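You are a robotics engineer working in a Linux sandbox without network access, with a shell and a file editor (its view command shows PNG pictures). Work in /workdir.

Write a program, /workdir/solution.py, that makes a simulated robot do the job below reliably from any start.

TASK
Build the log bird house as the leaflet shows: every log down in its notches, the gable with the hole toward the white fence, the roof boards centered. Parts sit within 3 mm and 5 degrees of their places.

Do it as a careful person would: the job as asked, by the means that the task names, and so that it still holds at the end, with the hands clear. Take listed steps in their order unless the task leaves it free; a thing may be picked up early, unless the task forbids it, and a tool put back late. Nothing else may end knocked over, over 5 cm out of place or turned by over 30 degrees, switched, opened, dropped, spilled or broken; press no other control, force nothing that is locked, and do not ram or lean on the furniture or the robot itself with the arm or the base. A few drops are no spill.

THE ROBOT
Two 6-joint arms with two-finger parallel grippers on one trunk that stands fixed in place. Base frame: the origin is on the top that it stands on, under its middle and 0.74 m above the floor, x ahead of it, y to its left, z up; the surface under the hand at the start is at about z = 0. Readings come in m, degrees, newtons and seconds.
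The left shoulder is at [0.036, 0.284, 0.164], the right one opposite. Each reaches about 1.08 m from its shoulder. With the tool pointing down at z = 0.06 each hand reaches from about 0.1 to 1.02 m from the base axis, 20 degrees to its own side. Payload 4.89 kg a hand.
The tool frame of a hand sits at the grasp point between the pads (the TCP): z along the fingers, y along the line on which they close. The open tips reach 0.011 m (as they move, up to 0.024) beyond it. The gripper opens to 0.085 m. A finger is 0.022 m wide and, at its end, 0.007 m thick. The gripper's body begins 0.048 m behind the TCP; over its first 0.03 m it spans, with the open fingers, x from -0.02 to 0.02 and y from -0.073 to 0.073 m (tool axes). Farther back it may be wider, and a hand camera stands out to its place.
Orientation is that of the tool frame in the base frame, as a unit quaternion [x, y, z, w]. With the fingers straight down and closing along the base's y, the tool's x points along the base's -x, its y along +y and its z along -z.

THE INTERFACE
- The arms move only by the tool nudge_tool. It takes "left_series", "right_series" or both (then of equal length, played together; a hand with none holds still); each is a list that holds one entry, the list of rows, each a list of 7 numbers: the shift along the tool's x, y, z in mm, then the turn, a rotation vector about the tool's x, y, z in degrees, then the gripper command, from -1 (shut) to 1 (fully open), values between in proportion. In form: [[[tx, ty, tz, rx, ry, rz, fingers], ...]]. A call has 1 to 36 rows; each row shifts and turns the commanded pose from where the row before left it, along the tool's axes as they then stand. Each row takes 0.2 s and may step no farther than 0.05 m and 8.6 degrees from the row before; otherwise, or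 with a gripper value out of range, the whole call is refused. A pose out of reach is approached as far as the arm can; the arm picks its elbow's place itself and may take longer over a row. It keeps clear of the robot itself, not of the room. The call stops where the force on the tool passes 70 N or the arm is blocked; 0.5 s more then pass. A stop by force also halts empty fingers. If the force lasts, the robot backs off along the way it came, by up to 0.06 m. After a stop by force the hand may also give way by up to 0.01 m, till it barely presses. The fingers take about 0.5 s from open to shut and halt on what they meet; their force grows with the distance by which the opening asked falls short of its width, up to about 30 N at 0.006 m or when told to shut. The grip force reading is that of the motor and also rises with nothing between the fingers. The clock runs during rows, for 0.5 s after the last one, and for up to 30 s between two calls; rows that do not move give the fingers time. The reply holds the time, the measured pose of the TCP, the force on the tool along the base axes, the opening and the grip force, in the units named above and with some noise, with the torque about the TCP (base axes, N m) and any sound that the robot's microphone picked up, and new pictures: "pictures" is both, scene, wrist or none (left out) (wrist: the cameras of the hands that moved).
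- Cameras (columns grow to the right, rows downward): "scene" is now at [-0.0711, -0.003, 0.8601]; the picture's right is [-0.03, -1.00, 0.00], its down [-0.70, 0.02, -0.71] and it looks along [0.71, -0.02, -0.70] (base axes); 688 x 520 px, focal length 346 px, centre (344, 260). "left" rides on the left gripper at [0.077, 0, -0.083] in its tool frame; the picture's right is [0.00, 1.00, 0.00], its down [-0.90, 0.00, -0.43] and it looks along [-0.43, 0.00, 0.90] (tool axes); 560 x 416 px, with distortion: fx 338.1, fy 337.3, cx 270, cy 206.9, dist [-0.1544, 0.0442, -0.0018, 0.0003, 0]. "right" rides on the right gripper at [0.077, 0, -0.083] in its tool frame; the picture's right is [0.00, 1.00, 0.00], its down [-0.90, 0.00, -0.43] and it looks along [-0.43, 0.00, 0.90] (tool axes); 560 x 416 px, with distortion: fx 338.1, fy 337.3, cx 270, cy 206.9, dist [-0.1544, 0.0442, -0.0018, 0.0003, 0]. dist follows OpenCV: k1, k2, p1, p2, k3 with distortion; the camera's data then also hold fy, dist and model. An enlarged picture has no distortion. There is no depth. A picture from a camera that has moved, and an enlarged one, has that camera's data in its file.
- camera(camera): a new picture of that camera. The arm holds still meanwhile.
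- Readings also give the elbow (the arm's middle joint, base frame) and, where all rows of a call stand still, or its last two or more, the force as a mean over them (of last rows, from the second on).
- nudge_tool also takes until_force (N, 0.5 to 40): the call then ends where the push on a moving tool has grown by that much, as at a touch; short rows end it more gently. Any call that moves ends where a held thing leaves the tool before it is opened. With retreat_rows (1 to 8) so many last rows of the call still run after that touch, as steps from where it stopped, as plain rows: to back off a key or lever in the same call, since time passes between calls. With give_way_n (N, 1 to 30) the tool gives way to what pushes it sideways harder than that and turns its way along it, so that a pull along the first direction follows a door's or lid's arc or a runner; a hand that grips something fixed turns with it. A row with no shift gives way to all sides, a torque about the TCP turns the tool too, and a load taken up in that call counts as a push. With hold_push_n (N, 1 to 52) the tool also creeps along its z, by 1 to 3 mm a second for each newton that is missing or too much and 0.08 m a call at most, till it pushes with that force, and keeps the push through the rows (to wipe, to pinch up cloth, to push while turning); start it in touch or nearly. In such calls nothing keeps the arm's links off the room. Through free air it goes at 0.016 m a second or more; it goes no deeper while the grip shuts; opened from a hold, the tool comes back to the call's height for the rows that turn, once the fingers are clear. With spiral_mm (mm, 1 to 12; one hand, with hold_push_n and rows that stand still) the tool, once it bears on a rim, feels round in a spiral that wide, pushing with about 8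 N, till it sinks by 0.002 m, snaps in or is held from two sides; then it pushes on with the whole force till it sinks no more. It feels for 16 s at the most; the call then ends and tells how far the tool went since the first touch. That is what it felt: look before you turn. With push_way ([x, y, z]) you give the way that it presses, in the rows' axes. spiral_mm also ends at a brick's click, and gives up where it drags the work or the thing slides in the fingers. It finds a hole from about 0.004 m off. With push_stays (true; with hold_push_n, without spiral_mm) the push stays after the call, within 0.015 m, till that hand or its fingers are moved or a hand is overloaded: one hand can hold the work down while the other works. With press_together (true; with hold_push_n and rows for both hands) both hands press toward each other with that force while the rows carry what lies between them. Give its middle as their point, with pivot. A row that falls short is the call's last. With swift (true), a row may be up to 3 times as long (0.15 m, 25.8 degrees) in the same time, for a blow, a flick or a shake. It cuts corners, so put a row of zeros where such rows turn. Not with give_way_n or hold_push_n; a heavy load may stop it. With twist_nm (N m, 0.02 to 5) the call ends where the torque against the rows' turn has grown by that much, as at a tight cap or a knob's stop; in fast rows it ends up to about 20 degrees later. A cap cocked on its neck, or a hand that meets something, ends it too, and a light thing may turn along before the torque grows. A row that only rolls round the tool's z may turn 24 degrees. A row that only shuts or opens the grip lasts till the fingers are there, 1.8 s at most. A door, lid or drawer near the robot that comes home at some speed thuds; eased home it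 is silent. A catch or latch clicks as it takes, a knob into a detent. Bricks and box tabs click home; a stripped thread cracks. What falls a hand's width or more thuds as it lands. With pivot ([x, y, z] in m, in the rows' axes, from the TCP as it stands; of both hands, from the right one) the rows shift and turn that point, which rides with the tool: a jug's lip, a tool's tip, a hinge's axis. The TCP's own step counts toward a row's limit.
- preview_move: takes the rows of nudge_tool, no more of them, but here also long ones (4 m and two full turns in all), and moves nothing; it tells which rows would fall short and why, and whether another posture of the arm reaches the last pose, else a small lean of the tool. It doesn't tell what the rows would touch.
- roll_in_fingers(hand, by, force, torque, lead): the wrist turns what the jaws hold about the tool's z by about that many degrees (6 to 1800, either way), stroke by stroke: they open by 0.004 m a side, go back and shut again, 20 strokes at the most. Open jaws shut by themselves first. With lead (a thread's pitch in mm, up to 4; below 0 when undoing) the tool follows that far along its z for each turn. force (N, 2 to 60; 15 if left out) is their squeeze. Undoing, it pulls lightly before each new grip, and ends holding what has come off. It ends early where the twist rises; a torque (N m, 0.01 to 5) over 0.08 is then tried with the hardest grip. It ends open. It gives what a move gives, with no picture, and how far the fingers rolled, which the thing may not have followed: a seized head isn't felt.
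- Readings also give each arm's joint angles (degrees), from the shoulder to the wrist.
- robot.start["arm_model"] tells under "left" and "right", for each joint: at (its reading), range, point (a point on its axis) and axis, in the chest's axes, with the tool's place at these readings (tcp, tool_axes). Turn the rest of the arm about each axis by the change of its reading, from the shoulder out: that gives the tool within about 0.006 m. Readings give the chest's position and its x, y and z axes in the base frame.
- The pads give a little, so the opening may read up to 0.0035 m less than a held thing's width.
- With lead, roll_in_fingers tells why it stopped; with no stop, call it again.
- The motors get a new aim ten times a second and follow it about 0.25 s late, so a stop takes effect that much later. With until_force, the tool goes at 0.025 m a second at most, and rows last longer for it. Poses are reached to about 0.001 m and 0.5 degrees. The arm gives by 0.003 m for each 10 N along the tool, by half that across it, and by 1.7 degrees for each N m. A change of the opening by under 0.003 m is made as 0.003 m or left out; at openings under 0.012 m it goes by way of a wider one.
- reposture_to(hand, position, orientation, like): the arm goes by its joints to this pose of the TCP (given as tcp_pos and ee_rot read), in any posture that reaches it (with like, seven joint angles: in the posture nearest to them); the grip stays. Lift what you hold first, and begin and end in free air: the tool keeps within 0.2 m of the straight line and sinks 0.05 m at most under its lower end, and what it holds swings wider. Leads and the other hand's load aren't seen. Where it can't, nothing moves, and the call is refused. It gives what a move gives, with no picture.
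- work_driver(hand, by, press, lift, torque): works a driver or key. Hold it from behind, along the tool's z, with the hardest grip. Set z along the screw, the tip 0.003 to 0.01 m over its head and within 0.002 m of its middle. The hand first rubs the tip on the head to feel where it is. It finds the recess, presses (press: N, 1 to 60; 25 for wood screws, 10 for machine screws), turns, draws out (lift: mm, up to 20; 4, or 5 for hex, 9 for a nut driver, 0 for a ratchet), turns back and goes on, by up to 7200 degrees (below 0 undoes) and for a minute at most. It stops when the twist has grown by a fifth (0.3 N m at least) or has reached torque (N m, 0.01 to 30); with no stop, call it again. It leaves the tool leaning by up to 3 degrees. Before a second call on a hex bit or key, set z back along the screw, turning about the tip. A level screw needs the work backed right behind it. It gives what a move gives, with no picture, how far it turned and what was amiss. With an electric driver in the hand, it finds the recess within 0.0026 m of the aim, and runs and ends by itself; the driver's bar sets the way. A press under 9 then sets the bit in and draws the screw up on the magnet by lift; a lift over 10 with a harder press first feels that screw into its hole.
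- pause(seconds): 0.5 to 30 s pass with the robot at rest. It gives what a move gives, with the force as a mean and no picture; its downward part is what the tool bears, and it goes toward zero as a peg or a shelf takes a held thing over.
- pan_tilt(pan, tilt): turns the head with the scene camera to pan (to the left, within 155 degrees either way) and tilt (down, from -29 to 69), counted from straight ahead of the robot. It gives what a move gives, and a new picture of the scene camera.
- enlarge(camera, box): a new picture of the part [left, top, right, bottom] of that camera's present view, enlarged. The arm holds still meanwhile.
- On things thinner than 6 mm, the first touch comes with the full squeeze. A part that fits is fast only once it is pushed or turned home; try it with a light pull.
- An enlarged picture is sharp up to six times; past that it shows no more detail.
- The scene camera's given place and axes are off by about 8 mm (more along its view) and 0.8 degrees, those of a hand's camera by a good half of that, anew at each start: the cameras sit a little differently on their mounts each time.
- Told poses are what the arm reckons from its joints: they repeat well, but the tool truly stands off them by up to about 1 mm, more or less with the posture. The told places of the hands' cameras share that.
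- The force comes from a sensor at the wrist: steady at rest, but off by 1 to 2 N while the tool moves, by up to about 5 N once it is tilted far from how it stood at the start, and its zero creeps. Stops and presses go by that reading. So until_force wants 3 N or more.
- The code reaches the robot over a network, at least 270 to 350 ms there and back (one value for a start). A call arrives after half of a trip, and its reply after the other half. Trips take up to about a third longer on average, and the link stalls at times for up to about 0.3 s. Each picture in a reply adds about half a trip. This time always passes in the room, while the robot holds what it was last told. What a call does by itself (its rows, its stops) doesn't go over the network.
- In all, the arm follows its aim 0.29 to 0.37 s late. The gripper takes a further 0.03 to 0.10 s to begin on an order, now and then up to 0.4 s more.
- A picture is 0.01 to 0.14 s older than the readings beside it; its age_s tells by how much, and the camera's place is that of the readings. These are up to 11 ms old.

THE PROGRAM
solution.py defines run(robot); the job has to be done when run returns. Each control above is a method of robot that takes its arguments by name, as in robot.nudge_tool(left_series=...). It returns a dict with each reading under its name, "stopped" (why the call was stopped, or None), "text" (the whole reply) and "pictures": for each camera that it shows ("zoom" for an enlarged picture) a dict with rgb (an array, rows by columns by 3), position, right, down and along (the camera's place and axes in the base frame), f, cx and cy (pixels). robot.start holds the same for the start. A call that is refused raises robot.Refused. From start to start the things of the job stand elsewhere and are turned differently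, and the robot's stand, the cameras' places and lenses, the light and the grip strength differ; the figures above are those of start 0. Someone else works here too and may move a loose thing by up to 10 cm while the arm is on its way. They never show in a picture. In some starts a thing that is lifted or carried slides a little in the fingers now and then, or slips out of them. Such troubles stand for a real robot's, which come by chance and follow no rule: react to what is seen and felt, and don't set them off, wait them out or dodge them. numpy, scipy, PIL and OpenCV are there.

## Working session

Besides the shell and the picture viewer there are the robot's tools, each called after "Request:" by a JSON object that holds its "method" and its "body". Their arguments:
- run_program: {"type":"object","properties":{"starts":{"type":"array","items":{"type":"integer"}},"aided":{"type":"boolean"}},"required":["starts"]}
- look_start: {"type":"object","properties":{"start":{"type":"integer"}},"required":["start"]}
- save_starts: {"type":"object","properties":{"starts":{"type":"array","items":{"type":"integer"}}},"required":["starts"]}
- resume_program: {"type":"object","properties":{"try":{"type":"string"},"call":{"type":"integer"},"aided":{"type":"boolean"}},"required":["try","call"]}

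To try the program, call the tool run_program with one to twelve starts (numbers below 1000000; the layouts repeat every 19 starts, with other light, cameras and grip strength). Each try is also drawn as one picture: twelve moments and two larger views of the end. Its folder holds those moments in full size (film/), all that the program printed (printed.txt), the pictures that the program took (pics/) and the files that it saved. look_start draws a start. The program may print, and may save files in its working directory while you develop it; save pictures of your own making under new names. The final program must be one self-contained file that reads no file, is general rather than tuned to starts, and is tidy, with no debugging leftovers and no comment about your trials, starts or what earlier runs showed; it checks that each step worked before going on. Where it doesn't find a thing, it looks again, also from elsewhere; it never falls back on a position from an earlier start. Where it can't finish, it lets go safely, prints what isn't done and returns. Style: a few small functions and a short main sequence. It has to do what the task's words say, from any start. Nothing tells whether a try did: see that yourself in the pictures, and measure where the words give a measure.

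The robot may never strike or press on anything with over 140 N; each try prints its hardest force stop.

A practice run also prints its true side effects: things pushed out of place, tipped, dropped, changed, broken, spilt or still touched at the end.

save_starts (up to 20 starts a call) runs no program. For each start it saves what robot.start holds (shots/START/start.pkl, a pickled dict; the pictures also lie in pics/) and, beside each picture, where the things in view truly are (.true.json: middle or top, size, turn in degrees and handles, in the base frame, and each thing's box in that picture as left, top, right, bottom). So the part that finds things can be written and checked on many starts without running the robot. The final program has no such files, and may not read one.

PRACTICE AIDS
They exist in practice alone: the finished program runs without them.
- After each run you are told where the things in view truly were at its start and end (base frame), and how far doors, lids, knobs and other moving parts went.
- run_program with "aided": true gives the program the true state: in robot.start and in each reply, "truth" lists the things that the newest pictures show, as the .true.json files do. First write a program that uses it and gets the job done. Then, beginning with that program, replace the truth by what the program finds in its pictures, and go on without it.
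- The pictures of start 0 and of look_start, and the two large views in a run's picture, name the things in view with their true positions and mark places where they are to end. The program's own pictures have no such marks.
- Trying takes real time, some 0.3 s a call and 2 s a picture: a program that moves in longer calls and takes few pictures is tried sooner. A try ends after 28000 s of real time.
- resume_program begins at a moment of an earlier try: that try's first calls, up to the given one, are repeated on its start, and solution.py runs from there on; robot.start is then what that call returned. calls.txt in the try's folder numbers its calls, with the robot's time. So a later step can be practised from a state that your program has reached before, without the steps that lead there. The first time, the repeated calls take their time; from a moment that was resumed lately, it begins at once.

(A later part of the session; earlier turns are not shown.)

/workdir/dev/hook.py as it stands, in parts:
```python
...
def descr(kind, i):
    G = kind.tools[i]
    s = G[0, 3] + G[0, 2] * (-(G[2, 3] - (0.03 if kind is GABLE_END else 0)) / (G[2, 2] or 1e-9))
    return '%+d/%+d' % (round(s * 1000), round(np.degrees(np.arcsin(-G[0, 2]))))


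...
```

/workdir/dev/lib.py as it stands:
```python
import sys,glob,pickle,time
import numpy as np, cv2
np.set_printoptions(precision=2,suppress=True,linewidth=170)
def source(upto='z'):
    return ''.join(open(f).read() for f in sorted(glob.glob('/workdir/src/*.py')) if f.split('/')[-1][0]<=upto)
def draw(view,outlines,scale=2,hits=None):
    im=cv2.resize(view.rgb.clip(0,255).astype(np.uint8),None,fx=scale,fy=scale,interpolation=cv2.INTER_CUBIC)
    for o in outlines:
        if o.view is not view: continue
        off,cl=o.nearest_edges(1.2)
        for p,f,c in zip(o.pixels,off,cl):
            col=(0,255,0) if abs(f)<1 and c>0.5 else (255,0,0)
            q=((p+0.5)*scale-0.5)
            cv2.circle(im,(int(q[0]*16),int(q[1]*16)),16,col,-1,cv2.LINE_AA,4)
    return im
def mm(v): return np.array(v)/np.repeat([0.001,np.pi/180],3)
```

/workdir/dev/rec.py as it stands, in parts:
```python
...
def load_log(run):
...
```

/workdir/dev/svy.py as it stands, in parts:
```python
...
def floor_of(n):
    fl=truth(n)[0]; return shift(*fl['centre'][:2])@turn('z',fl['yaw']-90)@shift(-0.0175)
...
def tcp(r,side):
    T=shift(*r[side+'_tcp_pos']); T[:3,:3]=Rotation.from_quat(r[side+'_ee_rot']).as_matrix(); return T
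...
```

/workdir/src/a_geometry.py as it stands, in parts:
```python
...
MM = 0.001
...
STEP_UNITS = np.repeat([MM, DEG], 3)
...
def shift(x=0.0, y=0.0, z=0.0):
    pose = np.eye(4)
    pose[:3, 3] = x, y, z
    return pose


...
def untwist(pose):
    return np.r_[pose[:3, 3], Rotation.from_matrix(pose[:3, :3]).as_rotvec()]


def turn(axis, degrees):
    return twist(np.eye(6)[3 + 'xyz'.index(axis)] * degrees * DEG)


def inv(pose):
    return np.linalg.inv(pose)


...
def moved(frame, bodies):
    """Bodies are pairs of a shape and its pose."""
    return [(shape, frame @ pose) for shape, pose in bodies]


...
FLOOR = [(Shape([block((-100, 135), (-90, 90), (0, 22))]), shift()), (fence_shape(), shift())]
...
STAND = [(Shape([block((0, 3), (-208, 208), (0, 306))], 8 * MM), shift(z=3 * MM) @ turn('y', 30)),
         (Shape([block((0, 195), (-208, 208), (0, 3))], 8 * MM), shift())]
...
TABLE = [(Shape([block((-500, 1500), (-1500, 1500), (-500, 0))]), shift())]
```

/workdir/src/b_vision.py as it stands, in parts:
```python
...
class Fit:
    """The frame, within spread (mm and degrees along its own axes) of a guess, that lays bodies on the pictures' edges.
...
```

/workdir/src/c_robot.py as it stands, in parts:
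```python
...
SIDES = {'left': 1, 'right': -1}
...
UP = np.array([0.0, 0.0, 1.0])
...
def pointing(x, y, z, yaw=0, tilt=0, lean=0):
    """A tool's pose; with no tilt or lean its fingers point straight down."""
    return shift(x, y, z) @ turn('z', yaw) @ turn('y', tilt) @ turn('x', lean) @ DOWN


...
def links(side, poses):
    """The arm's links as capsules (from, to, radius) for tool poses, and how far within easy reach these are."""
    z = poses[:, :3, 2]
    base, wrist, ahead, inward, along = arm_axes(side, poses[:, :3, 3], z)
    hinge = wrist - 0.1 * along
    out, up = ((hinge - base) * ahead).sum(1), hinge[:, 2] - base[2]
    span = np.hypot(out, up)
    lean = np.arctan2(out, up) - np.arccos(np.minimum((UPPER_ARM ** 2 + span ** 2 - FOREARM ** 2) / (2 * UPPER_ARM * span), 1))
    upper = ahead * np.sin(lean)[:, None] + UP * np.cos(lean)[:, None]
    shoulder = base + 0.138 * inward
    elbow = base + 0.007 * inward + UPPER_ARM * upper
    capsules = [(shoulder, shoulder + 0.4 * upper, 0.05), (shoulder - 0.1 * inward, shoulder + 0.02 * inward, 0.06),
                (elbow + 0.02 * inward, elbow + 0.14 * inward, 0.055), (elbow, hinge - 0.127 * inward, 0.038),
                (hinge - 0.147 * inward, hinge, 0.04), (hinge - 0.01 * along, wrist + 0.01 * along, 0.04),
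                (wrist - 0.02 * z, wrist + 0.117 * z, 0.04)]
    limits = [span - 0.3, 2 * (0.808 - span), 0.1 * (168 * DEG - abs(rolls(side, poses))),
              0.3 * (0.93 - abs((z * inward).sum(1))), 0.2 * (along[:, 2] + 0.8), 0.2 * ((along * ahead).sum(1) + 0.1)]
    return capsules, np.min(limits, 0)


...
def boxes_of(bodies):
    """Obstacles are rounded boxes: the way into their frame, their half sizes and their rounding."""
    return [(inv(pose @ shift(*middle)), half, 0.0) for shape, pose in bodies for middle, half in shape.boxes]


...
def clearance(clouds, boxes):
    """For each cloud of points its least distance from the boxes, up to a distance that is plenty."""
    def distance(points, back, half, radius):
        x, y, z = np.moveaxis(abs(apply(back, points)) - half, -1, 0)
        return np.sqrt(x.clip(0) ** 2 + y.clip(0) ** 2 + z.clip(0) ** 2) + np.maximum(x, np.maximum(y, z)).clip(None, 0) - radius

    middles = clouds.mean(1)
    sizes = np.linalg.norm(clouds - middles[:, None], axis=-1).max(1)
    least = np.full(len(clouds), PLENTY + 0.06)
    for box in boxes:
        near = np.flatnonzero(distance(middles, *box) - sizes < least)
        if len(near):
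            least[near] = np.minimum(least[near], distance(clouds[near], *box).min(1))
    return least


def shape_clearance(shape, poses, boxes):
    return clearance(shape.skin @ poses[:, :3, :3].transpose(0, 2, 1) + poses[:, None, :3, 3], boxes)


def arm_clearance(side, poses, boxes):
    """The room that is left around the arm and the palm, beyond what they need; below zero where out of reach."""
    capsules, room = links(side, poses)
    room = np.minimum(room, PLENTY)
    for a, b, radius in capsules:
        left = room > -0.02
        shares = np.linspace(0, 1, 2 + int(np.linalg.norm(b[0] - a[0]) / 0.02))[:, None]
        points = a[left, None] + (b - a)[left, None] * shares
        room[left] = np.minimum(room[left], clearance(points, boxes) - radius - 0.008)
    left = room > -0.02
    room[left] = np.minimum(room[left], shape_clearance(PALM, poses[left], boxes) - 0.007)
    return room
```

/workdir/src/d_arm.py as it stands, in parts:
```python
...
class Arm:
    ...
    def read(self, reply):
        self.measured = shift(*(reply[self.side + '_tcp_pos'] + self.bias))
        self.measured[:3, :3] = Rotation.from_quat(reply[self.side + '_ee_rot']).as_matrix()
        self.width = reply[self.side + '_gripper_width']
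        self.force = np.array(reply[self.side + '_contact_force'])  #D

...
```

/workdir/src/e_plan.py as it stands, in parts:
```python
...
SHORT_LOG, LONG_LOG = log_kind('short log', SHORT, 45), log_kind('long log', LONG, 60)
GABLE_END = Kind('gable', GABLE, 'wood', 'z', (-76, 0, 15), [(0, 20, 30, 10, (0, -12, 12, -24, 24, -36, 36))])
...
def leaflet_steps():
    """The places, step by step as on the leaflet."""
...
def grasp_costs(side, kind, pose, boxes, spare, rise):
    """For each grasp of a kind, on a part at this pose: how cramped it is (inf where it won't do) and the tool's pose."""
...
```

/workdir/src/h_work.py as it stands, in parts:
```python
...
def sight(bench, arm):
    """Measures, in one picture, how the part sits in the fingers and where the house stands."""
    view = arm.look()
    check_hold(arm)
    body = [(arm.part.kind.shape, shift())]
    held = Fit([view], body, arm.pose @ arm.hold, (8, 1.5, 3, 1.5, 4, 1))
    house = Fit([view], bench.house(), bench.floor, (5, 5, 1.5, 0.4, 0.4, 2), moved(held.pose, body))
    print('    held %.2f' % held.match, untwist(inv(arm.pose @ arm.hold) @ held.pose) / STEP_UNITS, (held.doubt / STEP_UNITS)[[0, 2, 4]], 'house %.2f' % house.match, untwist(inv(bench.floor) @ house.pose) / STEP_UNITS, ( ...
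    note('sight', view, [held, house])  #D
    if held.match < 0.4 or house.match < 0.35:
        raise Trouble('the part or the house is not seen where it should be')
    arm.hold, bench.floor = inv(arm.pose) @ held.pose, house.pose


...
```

```bash
cd /workdir; python3 - <<'E'
p='/workdir/src/c_robot.py'; s=open(p).read()
i=s.index("    capsules = [(shoulder, shoulder + 0.4"); j=s.index("    limits = [")
s=s[:i]+'''    below = 0.03 * (ahead * np.cos(lean)[:, None] - UP * np.sin(lean)[:, None])
    corners = [shoulder + below + way * 0.036 * inward for way in (-1, 1)]
    capsules = [(corner, corner + 0.44 * upper, 0.032) for corner in corners]
    capsules += [(shoulder, shoulder + 0.42 * upper, 0.058), (shoulder - 0.1 * inward, shoulder + 0.04 * inward, 0.06),
                 (elbow - 0.025 * inward, elbow + 0.17 * inward, 0.058), (elbow, hinge - 0.127 * inward, 0.038),
                 (hinge - 0.165 * inward, hinge, 0.04), (hinge - 0.035 * along, wrist, 0.04),
                 (wrist - 0.037 * z, wrist + 0.117 * z, 0.04)]
'''+s[j:]
s=s.replace("clearance(points, boxes) - radius - 0.008)","clearance(points, boxes) - radius - 0.007)")
s=s.replace("PLENTY + 0.06)","PLENTY + 0.07)")
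open(p,'w').write(s)
p='/workdir/src/h_work.py'; s=open(p).read()
s=s.replace("held = Fit([view], body, arm.pose @ arm.hold, (8, 1.5, 3, 1.5, 4, 1))","held = Fit([view], body, arm.pose @ arm.hold, (8, 1.5, 1, 0.7, 0.3, 1))\n    free = Fit([view], body, arm.pose @ arm.hold, (14, 1.5, 6, 1, 12, 1))  #D\n    print('    free %.2f %.0f/%.0f' % (free.match, free.support, held.support), (untwist(inv(arm.pose @ arm.hold) @ free.pose) / STEP_UNITS)[[0, 2, 4]])  #D")
open(p,'w').write(s)
E
cat > /tmp/m2.py <<'E'
exec(open('/workdir/dev/svy.py').read())
def room(run,k,stands):
    L=load_log(run); T=tcp(L[k][2],'left'); return round(arm_clearance('left',T[None],boxes_of([b for s in stands for b in moved(s,STAND)]))[0]*1000+7)
lf=shift(.5628,.0577)@turn('z',-171.7); A=[shift(.0595,.0318),lf]; B=[shift(.1365,0),lf]
print('hit',room('009_start0',1,A),room('010_start0',103,B),[room('011_start0',k,A) for k in (15,28,38)],[room('012_start0',k,B) for k in (27,99)],'free',[room('012_start0',k,B) for k in (49,71,93)])
homes=[shift(.06,y) for y in (-.11,-.09,0,.05,.097,.11)]
for P in ((0.36,0.23,0.45,-90,-5),(0.45,.3,.42,0,0),(0.45,.27,.42,0,0),(0.68,.12,.38,0,5),(0.73,.2,.36,-90,10),(0.6,.3,.42,0,0)):
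    print(P,np.array([arm_clearance('left',pointing(*P)[None],boxes_of(moved(h,STAND)))[0]*1000 for h in homes]))
E
python3 /tmp/m2.py
cat > dev/feas3.py <<'E'
exec(open('/workdir/dev/svy.py').read())
exec(open('/workdir/dev/hook.py').read().split('def descr')[1].join(['def descr','']).split('_notes')[0])
CB={0:.031,1:.04,2:.03,3:.03,4:-.02,5:.027,6:.03,7:.045,8:.097,9:-.017,10:-.09,11:-.08}
LF={0:(563,58,-171.5),1:(554,-58,176),2:(572,69,174),3:(554,-60,180),4:(554,-45,174),5:(566,-62,176),6:(539,68,177),7:(541,113,180),8:(557,42,-175),9:(563,-14,-177),10:(563,-120,-178),11:(555,-40,-177)}
def leaflet(n): lf=LF[n]; return shift(lf[0]*MM,lf[1]*MM)@turn('z',lf[2])
def spot(n,y,yaw=0):
    spots=np.array([shift(x,y)@turn('z',yaw) for x in np.arange(0.2,0.07,-0.005)])
    return spots[np.argmax(shape_clearance(STAND[1][0],spots,boxes_of(moved(leaflet(n),STAND)))>0.012)]
def table(n,stands):
    F=floor_of(n); fixed=TABLE+[b for s in stands for b in moved(s,STAND)]+moved(F,FLOOR); line=''
    for k,step in enumerate(leaflet_steps()):
        step=sorted(step,key=lambda p:-(F@p.pose)[0 if p.kind in(SHORT_LOG,GABLE_END) else 1,3])
        for j,p in enumerate(step):
            if (k,j) in((0,0),(0,1),(4,0),(1,0),(1,1),(6,0),(7,0),(8,0),(8,1)):
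                for side in SIDES:
                    c,T=grasp_costs(side,p.kind,F@p.release,boxes_of(fixed),5,0.028)
                    c=np.where(p.kind.ways[:,2]>.99,c+p.kind.costs,np.inf); i=c.argmin()
                    line+='%7s '%(descr(p.kind,i) if np.isfinite(c[i]) else '-')
                line+='|'
            fixed=fixed+[(p.kind.shape,F@p.pose)]
    return line
if __name__=='__main__':
    print('farshort0 nearshort0 | Llong Rlong | farshort2 | fargable | ridge | lowL lowR')
    for n in range(12): print('%2d'%n,table(n,[spot(n,0),leaflet(n)]))
E
python3 dev/feas3.py
```

```text
hit -9 -6 [-2, -3, -12] [5, 4] free [0, 4, -2]
(0.36, 0.23, 0.45, -90, -5) [30.   30.   30.   29.21 24.37 23.15]
(0.45, 0.3, 0.42, 0, 0) [30.   30.   15.34  7.94  7.94  7.94]
(0.45, 0.27, 0.42, 0, 0) [30.   30.   26.25 19.17 17.66 17.05]
(0.68, 0.12, 0.38, 0, 5) [30. 30. 30. 30. 30. 30.]
(0.73, 0.2, 0.36, -90, 10) [30.   30.   30.   30.   24.95 24.95]
(0.6, 0.3, 0.42, 0, 0) [30.   30.   16.73  9.49  9.49  9.49]
farshort0 nearshort0 | Llong Rlong | farshort2 | fargable | ridge | lowL lowR
 0 +65/+45       - |  +0/+0   +0/+0 |  +0/+0 +10/+16 | +10/+8  -10/+0 |+65/+45       - |+24/+35       - |  +0/+0   +0/+8 | -10/+0 +10/+35 | +0/+35  -10/+0 |
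 1 +65/+55       - |  +0/+0  +0/+16 | -10/-8 +30/+25 |+20/+16 +10/+16 |+65/+55       - |      -       - | -10/-8 +10/+16 | -10/+0 +60/+45 |+60/+35  -10/+0 |
 2       -       - |  +0/+0  +0/+16 | -10/-8 +30/+25 |+10/+16 +10/+16 |      -       - |      -       - |  +0/-8 +10/+16 | -10/+0 +60/+45 |+30/+25  -10/+0 |
 3 +65/+45       - |  +0/+0   +0/+0 |  +0/+0 +10/+16 |  +0/+8   +0/+8 |+65/+45       - |+24/+35       - |  +0/+0  +10/+8 | -10/+0 +30/+35 | +0/+35  -10/+0 |
 4       -       - |  +0/+8   +0/+0 | +10/+8 +10/+16 |+10/+25   +0/-8 |      - +65/+55 |      -       - | +0/+16   +0/+8 | -10/+0 +10/+35 |+60/+35  -10/+0 |
 5 +65/+55       - |  +0/+0   +0/+0 |  +0/+0 +10/+16 |  +0/+8   +0/+8 |+65/+45       - |+36/+35       - |  +0/+0   +0/+8 | -10/+0 +30/+35 |+10/+35  -10/+0 |
 6 +65/+55       - |  +0/+0   +0/+0 | -10/+0 +10/+16 | +0/+16  -20/+0 |+65/+55       - |      -       - |  +0/+8   +0/+8 | -10/+0 +10/+35 |+10/+35  -10/+0 |
 7 +65/+45       - |  +0/+0   +0/+0 |  +0/+0  +0/+16 |  +0/+8   +0/+0 |+10/+16       - |+12/+16 +24/+35 |  +0/+0   +0/+8 | -10/+0 +10/+35 | +0/+25  -10/+0 |
 8 +20/+25       - |  +0/+0   +0/+0 |  +0/+0 +20/+16 |  +0/+0  +10/+8 |+10/+16       - | +0/+16       - |  +0/+0  +10/+8 | -10/+0 +30/+35 | +0/+25  -10/+0 |
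 9       - +65/+55 |  +0/+8   +0/+0 | -20/-8 +20/+16 |+10/+25   +0/+8 |      - +65/+55 |      -       - | +0/+16  +10/+8 | -20/+0 +10/+45 |+30/+35  -10/+0 |
10   +0/+8   +0/+0 |  +0/+0   +0/+0 |  +0/+0   +0/+0 |  +0/+0   +0/+0 |  +0/+8   +0/+0 |  +0/+0   +0/+0 |  +0/+0   +0/+0 | -10/+0  -10/+8 | +0/+25  -10/+0 |
11       - +20/+45 |  +0/+8   +0/+0 | +0/+16   +0/+0 |+20/+25   +0/+0 |      - +20/+35 |      - +24/+25 | +0/+16   +0/+0 | -10/+0  +0/+25 |      -  -10/+0 |
```

```bash
cd /workdir && ls && wc -l src/*.py dev/*.py
```

```text
dev
pics
runs
shots
solution.py
src
start0
v
  200 src/a_geometry.py
  162 src/b_vision.py
  148 src/c_robot.py
   99 src/d_arm.py
  111 src/e_plan.py
  116 src/f_find.py
  166 src/g_bench.py
  122 src/h_work.py
   58 dev/base0.py
    7 dev/build.py
   30 dev/card.py
   29 dev/card2.py
   32 dev/feas.py
   30 dev/feas2.py
   24 dev/feas3.py
   17 dev/hits.py
   67 dev/hook.py
   33 dev/kin0.py
   16 dev/lib.py
   42 dev/lift0.py
   38 dev/main1.py
    4 dev/mn.py
   30 dev/probe.py
   19 dev/rec.py
   24 dev/survey0.py
   26 dev/svy.py
   18 dev/t_cal.py
   38 dev/t_dim.py
   34 dev/t_dim2.py
   19 dev/t_find.py
   10 dev/t_stand.py
    9 dev/view.py
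 1778 total
```

```bash
cd /workdir && cat src/a_geometry.py src/b_vision.py
```

```text
"""Builds the log bird house.

The hand cameras find the parts by fitting their shapes to the edges in the pictures. A box model of the
room keeps arms and hands clear and decides which hand takes a part and how. Lengths are in metres.
"""
import functools
import itertools

import cv2
import numpy as np
from scipy.optimize import least_squares
from scipy.sparse.csgraph import shortest_path
from scipy.spatial import ConvexHull
from scipy.spatial.transform import Rotation

MM = 0.001
DEG = np.pi / 180
STEP_UNITS = np.repeat([MM, DEG], 3)


class Trouble(Exception):
    """A step that didn't work."""


# ---------------------------------------------------------------- poses (4 x 4 matrices)

def shift(x=0.0, y=0.0, z=0.0):
    pose = np.eye(4)
    pose[:3, 3] = x, y, z
    return pose


def twist(v):
    """The pose of a shift v[:3] and a rotation vector v[3:]."""
    pose = shift(*v[:3])
    pose[:3, :3] = cv2.Rodrigues(np.array(v[3:], float))[0]
    return pose


def untwist(pose):
    return np.r_[pose[:3, 3], Rotation.from_matrix(pose[:3, :3]).as_rotvec()]


def turn(axis, degrees):
    return twist(np.eye(6)[3 + 'xyz'.index(axis)] * degrees * DEG)


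def inv(pose):
    return np.linalg.inv(pose)


def apply(pose, points):
    return points @ pose[:3, :3].T + pose[:3, 3]


def moved(frame, bodies):
    """Bodies are pairs of a shape and its pose."""
    return [(shape, frame @ pose) for shape, pose in bodies]


def unit(v):
    return v / np.linalg.norm(v, axis=-1, keepdims=True)


def level(pose):
    """The nearest pose that stands upright on the table."""
    return shift(*pose[:2, 3]) @ turn('z', np.arctan2(pose[1, 0], pose[0, 0]) / DEG)


def gap(a, b):
    """Distance and angle (degrees) between two poses."""
    v = untwist(inv(a) @ b)
    return np.linalg.norm(v[:3]), np.linalg.norm(v[3:]) / DEG


# ---------------------------------------------------------------- shapes

def block(x, y, z):
    """The corners of a box, from its ranges in mm."""
    return np.array(list(itertools.product(x, y, z))) * MM


def slab(outline):
    """The corners of an (x, z) outline in mm that is as thick as a log."""
    return np.array([(x, y, z) for x, z in outline for y in (-10, 10)]) * MM


class Shape:
    """A union of convex solids, with points along its edges and with boxes around it."""

    def __init__(self, solids, step=2.5 * MM, one_box=True):
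        self.solids, self.step = solids, step
        groups = [np.concatenate(solids)] if one_box else solids
        self.boxes = [((g.max(0) + g.min(0)) / 2, np.ptp(g, axis=0) / 2) for g in groups]

    def crate(self):
        """The shape of the boxes, with a little to spare."""
        return Shape([middle + (half + 2 * MM) * block(*[(-1000, 1000)] * 3) for middle, half in self.boxes])

    def faces(self):
        faces = [np.unique(ConvexHull(s).equations.round(7), axis=0) for s in self.solids]
        most = max(map(len, faces))
        return np.array([np.r_[f, f[[0] * (most - len(f))]] for f in faces], np.float32)

    def edges(self):
        """Rows of a point, the edge's direction and the normals of the two faces that meet there."""
        edges = np.array([row for solid in self.solids for row in self.edge_points(ConvexHull(solid))])
        for own, other in ((2, 3), (3, 2)):
            normal = edges[:, own]
            beyond = edges[:, 0] + unit(np.cross(np.cross(normal, edges[:, other]), normal)) * 0.2 * MM
            runs_on = self.holds(beyond - normal * 0.02 * MM) & ~self.holds(beyond + normal * 0.02 * MM)
            edges = edges[~runs_on]
        return edges

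    def skin(self):
        """Points on the boxes, about a centimetre apart."""
        points = []
        for middle, half in self.boxes:
            grid = np.array(list(itertools.product(*[np.linspace(-1, 1, 2 + int(h / 0.007)) for h in half])))
            points.append(middle + half * grid[abs(grid).max(1) == 1])
        return np.concatenate(points)

    def edge_points(self, hull):
        for i, neighbours in enumerate(hull.neighbors):
            for j in neighbours[neighbours > i]:
                first, second = hull.equations[[i, j], :3]
                if first @ second < 0.98:
                    a, b = hull.points[np.intersect1d(hull.simplices[i], hull.simplices[j])]
                    count = int(round(np.linalg.norm(b - a) / self.step))
                    for k in range(count):
                        yield a + (b - a) * (k + 0.5) / count, unit(b - a), first, second

    def heights(self, points):
        return np.tensordot(points.astype(np.float32), self.faces[..., :3], (-1, -1)) + self.faces[..., 3]

    def holds(self, points):
        return (self.heights(points).max(-1) < 0).any(-1)

    def hides(self, points, eye):
        """Which points lie behind the shape, seen from the eye."""
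        near, far = self.heights(points) + 0.05 * MM, self.heights(eye)
        share = near / (near - far + 1e-12)
        enter = np.where(near > 0, np.where(far < 0, share, 2), 0).max(-1)
        leave = np.where(far > 0, np.where(near < 0, share, -1), 1).min(-1)
        return (enter < leave).any(-1)


def log_shape(length, notch, bottom=-11):
    """An eight-sided log along x, with a notch above and below near either end."""
    def piece(*rings):
        return np.array([(x, sy * y, max(sz * z, bottom)) for x, ring in rings for y, z in ring
                         for sy in (-1, 1) for sz in (-1, 1)]) * MM

    full, eased, neck = [(10, 5.9), (5, 10.8)], [(10, 4.9), (5, 9.8)], [(10, 4.8), (9.2, 5.5)]
    inner, outer, end = notch - 10.6, notch + 10.6, length / 2
    solids = [piece((-inner, eased), (1 - inner, full), (inner - 1, full), (inner, eased))]
    for s in (-1, 1):
        solids.append(piece((s * inner, neck), (s * outer, neck)))
        solids.append(piece((s * outer, eased), (s * (outer + 1), full), (s * (end - 1), full), (s * end, eased)))
    return Shape(solids)


def gable_shape():
    """A gable along x; the origin is in the middle of its base."""
    def roof(x):
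        return x, EAVE[1] + (EAVE[0] - x) * np.tan(PITCH * DEG)

    half = [[(84, 0), (84, 18.9), (78.3, 18.9), EAVE, (EAVE[0], 0)],
            [(EAVE[0], 0), EAVE, roof(55.6), (55.6, 0)],
            [(55.6, 5.4), roof(55.6), roof(34.4), (34.4, 5.4)],
            [(34.4, 0), roof(34.4), roof(11.6), (10.6, 60.5), (10.6, 0)]]
    middle = slab([(-10.6, 0), (10.6, 0), (10.6, RIDGE_SEAT), (-10.6, RIDGE_SEAT)])
    return Shape([middle] + [slab([(s * x, z) for x, z in outline]) for outline in half for s in (-1, 1)], one_box=False)


def fence_shape():
    posts = [block((125.5, 130.5), (y - 2.5, y + 2.5), (22, 38)) for y in range(-75, 76, 25)]
    return Shape([block((125, 131), (-80, 80), (38, 43))] + posts)


EAVE, PITCH, RIDGE_SEAT = (73.9, 12.9), 38.0, 55.5
SHORT, LONG, GABLE = log_shape(150, 45), log_shape(180, 60), gable_shape()
BOARD = Shape([block((-90, 90), (-19, 19), (-4.5, 4.5))])

# The floor's origin is under the middle of the house, and its x points to the fence.
FLOOR = [(Shape([block((-100, 135), (-90, 90), (0, 22))]), shift()), (fence_shape(), shift())]
FLOOR += [(log_shape(180, 60, bottom=0), shift(0, y * MM, 22 * MM)) for y in (-45, 45)]

# A stand's origin is under the middle of its card's lower edge, and the card leans toward its x.
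STAND = [(Shape([block((0, 3), (-208, 208), (0, 306))], 8 * MM), shift(z=3 * MM) @ turn('y', 30)),
         (Shape([block((0, 195), (-208, 208), (0, 3))], 8 * MM), shift())]

# The porch rail's origin is under its inner edge; a post stands on it.
RAIL_TOP = [(Shape([block((400, 950), (-162, 0), (89, 90))], 10 * MM), shift())]
RAIL = [(Shape([block((-500, 1500), (-162, 0), (0, 90)), block((950, 1150), (-162, -20), (90, 1000))], one_box=False), shift())]
TABLE = [(Shape([block((-500, 1500), (-1500, 1500), (-500, 0))]), shift())]


# ---------------------------------------------------------------- pictures

FAINT = 0.05


class View:
    """A picture with its camera; screens are the (shape, pose) of what stands before the lens."""

    def __init__(self, picture, mount=np.eye(4), screens=()):
        self.told = shift(*picture['position'])
        axes = np.column_stack([picture['right'], picture['down'], picture['along']])
        self.told[:3, :3] = Rotation.from_matrix(axes).as_matrix()
        self.pose = self.told @ mount
        self.focal = np.array([picture['f'], picture.get('fy', picture['f'])])
        self.centre = np.array([picture['cx'], picture['cy']])
        self.dist = picture.get('dist', np.zeros(5))
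        self.rgb = cv2.GaussianBlur(picture['rgb'].astype(np.float32), (0, 0), 0.7)
        self.screens = list(screens)

    def project(self, points):
        local = apply(inv(self.pose), points)
        x, y = np.moveaxis(local[..., :2] / np.maximum(local[..., 2:], MM), -1, 0).clip(-1.5, 1.5)
        k1, k2, p1, p2 = self.dist[:4]
        r2 = x * x + y * y
        grow = 1 + k1 * r2 + k2 * r2 * r2
        bent = np.stack([x * grow + 2 * p1 * x * y + p2 * (r2 + 2 * x * x),
                         y * grow + p1 * (r2 + 2 * y * y) + 2 * p2 * x * y], -1)
        return bent * self.focal + self.centre

    def colours(self, pixels):
        return cv2.remap(self.rgb, pixels.astype(np.float32), None, cv2.INTER_LINEAR, borderMode=cv2.BORDER_REPLICATE)

    def shows(self, points, others=()):
        """Which points lie in the picture and behind nothing."""
        pixels = self.project(points)
        seen = ((pixels > 3) & (pixels < np.array(self.rgb.shape[1::-1]) - 4)).all(-1)
        for shape, pose in self.screens + list(others):
            back = inv(pose)
            seen[seen] = ~shape.hides(apply(back, points[seen]), apply(back, self.pose[:3, 3]))
        return seen


class Outline:
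    """The outline that bodies (shape, pose within the frame) have in a view, and the contrast across it."""

    def __init__(self, view, bodies, frame, others, reach):
        self.view, self.reach = view, reach
        placed = moved(frame, bodies)
        edges = np.concatenate([shape.edges @ pose[:3, :3].T + np.outer([1, 0, 0, 0], pose[:3, 3]) for shape, pose in placed])
        facing = np.einsum('nij,nj->ni', edges[:, 2:], unit(view.pose[:3, 3] - edges[:, 0]))
        edges = edges[(facing.min(1) < 0) & (facing.max(1) > 0)]
        outward = unit(edges[:, 2] + edges[:, 3])
        seen = view.shows(edges[:, 0], placed + list(others))
        points, along, outward = edges[seen, 0], edges[seen, 1], outward[seen]
        self.points = apply(inv(frame), points)
        self.pixels = view.project(points)
        normals = unit((view.project(points + along * MM) - self.pixels)[:, ::-1] * (1, -1) + 1e-9)
        self.normals = normals * np.sign(((view.project(points + outward * MM) - self.pixels) * normals).sum(1, keepdims=True))
        self.slopes = np.stack([self.offsets(frame @ twist(step)) for step in np.eye(6) * 1e-4], 1) / 1e-4
        self.contrast = self.measure() if len(points) else np.zeros((0, 4 * reach + 1))

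    def offsets(self, frame):
        """How far the outline moves outward, in pixels, with the bodies at another frame."""
        return ((self.view.project(apply(frame, self.points)) - self.pixels) * self.normals).sum(1)

    def measure(self):
        steps = np.arange(-2 * self.reach - 1, 2 * self.reach + 2) / 2
        rgb = self.view.colours(self.pixels[:, None] + self.normals[:, None] * steps[:, None])
        change = rgb[:, 2:] - rgb[:, :-2]
        tones = change @ np.array([[0.25, 0.25, 0.25], [1, 0, -1], [-0.7, 1.4, -0.7]]).T
        level = cv2.blur(rgb.mean(-1), (13, 1))[:, 1:-1]
        return np.linalg.norm(tones, axis=-1) / (level + 25)

    def nearest_edges(self, within):
        """For each point the offset to the clearest edge nearby, and how clear that is (0 to 1)."""
        c, rows = self.contrast, np.arange(len(self.contrast))
        steps = np.arange(1 - 2 * self.reach, 2 * self.reach) / 2
        peaks = c[:, 1:-1] * (c[:, 1:-1] >= c[:, :-2]) * (c[:, 1:-1] > c[:, 2:])
        best = (peaks * np.exp(-(steps / within) ** 2) * (abs(steps) <= 1.5 * within)).argmax(1)
        a, b, d = (c[rows, best + k] for k in range(3))
        offset = steps[best] + 0.25 * (a - d) / np.minimum(a - 2 * b + d, -1e-9)
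        strength = peaks[rows, best] * (abs(steps[best]) <= 1.5 * within)
        return np.where(strength > 0, offset, 0), strength ** 2 / (strength ** 2 + FAINT ** 2)


def scan(outlines, spread):
    """The step, among a grid over the three widest freedoms, that gathers the most contrast."""
    slopes = np.concatenate([o.slopes for o in outlines])
    contrast = np.concatenate([o.contrast for o in outlines]).astype(np.float32)
    keep = slice(None, None, 1 + len(slopes) // 700)
    slopes, contrast = slopes[keep], (contrast / (contrast + 3 * FAINT))[keep]
    travel = np.percentile(abs(slopes), 98, axis=0) * spread
    wide = np.argsort(-travel)[:3]
    halves = np.clip(np.ceil(travel[wide] / 1.5), 1, 9).astype(int)
    steps = np.zeros((np.prod(2 * halves + 1), 6))
    steps[:, wide] = list(itertools.product(*[np.linspace(-1, 1, 2 * h + 1) for h in halves])) * spread[wide]
    coarse = (travel[wide] / halves).max()
    contrast = cv2.dilate(contrast, np.ones((1, 2 * int(coarse / 1.5) + 1), np.uint8))
    columns = ((steps @ slopes.T) * 2 + contrast.shape[1] / 2).astype(np.int32).clip(0, contrast.shape[1] - 1)
    best = steps[contrast[np.arange(len(slopes)), columns].sum(1).argmax()]
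    narrower = spread.copy()
    narrower[wide] *= np.minimum(1, 2 / halves)
    return best, narrower, coarse


class Fit:
    """The frame, within spread (mm and degrees along its own axes) of a guess, that lays bodies on the pictures' edges.

    match is the share of their outline that has an edge under it; doubt is how loosely each freedom is held.
    """

    def __init__(self, views, bodies, guess, spread, others=()):
        spread = np.array(spread) * STEP_UNITS
        self.pose, self.match, self.support, self.doubt, self.outlines = guess, 0.0, -np.inf, spread, []
        left, coarse = spread, np.inf
        while coarse > 1.6:
            outlines = [Outline(v, bodies, self.pose, others, 60 if coarse > 4 else 16) for v in views]
            if sum(len(o.points) for o in outlines) < 20:
                return
            step, left, coarse = scan(outlines, left)
            self.pose = self.pose @ twist(step)
        for within in (2.5, 1.8, 1.2, 1.2):
            self.outlines = [Outline(v, bodies, self.pose, others, 5) for v in views]
            self.settle(within, untwist(inv(guess) @ self.pose), spread)

    def settle(self, within, strayed, spread):
        slopes = np.concatenate([o.slopes for o in self.outlines])
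        offsets, clear = np.concatenate([o.nearest_edges(within) for o in self.outlines], 1)
        step = np.zeros(6)
        for _ in range(4):
            weights = clear / (1 + ((offsets - slopes @ step) / (within / 2)) ** 2)
            normal = slopes.T @ (slopes * weights[:, None]) / 2 + np.diag(spread ** -2.0)
            step = np.linalg.solve(normal, slopes.T @ (weights * offsets) / 2 - strayed / spread ** 2)
        self.pose = self.pose @ twist(step)
        self.covariance = inv(normal)
        self.doubt = np.sqrt(np.diag(self.covariance))
        self.hits = clear * (abs(offsets - slopes @ step) < 1)
        self.match = self.hits.sum() / max(len(offsets), 20)
        self.support = (self.hits - 0.5).sum()


def calibrate(views, frame):
    """How the camera truly sits on its mount, and the floor's frame, from views of the floor."""
    sightings = []
    for view in views:
        fit = Fit([view], FLOOR, frame, (16, 16, 8, 1.5, 1.5, 3))
        if fit.match > 0.45:
            noise = 4 * fit.covariance + np.diag(((0.5, 0.5, 0.5, 0.15, 0.15, 0.1) * STEP_UNITS) ** 2)
            sightings.append((view.told, inv(view.pose) @ fit.pose, inv(np.linalg.cholesky(noise))))
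    usual = np.r_[(4.5, 4.5, 4.5, 0.45, 0.45, 0.45) * STEP_UNITS, (50, 50, 0.7, 0.2, 0.2, 10) * STEP_UNITS]

    def misses(x):
        floor = level(frame) @ twist(x[6:])
        return np.r_[x / usual, np.ravel([weigh @ untwist(inv(told @ twist(x[:6]) @ seen) @ floor) for told, seen, weigh in sightings])]

    best = least_squares(misses, np.zeros(12), loss='soft_l1', x_scale=usual)
    print('calibration', len(sightings), abs(best.fun[12:]).reshape(-1, 6).max(1), best.x[6:] / STEP_UNITS)  #D
    if (abs(best.fun[12:]).reshape(-1, 6).max(1) < 5).sum() < len(views) - 1:
        raise Trouble('the views of the floor do not agree')
    return twist(best.x[:6]), level(frame @ twist(best.x[6:]))
```

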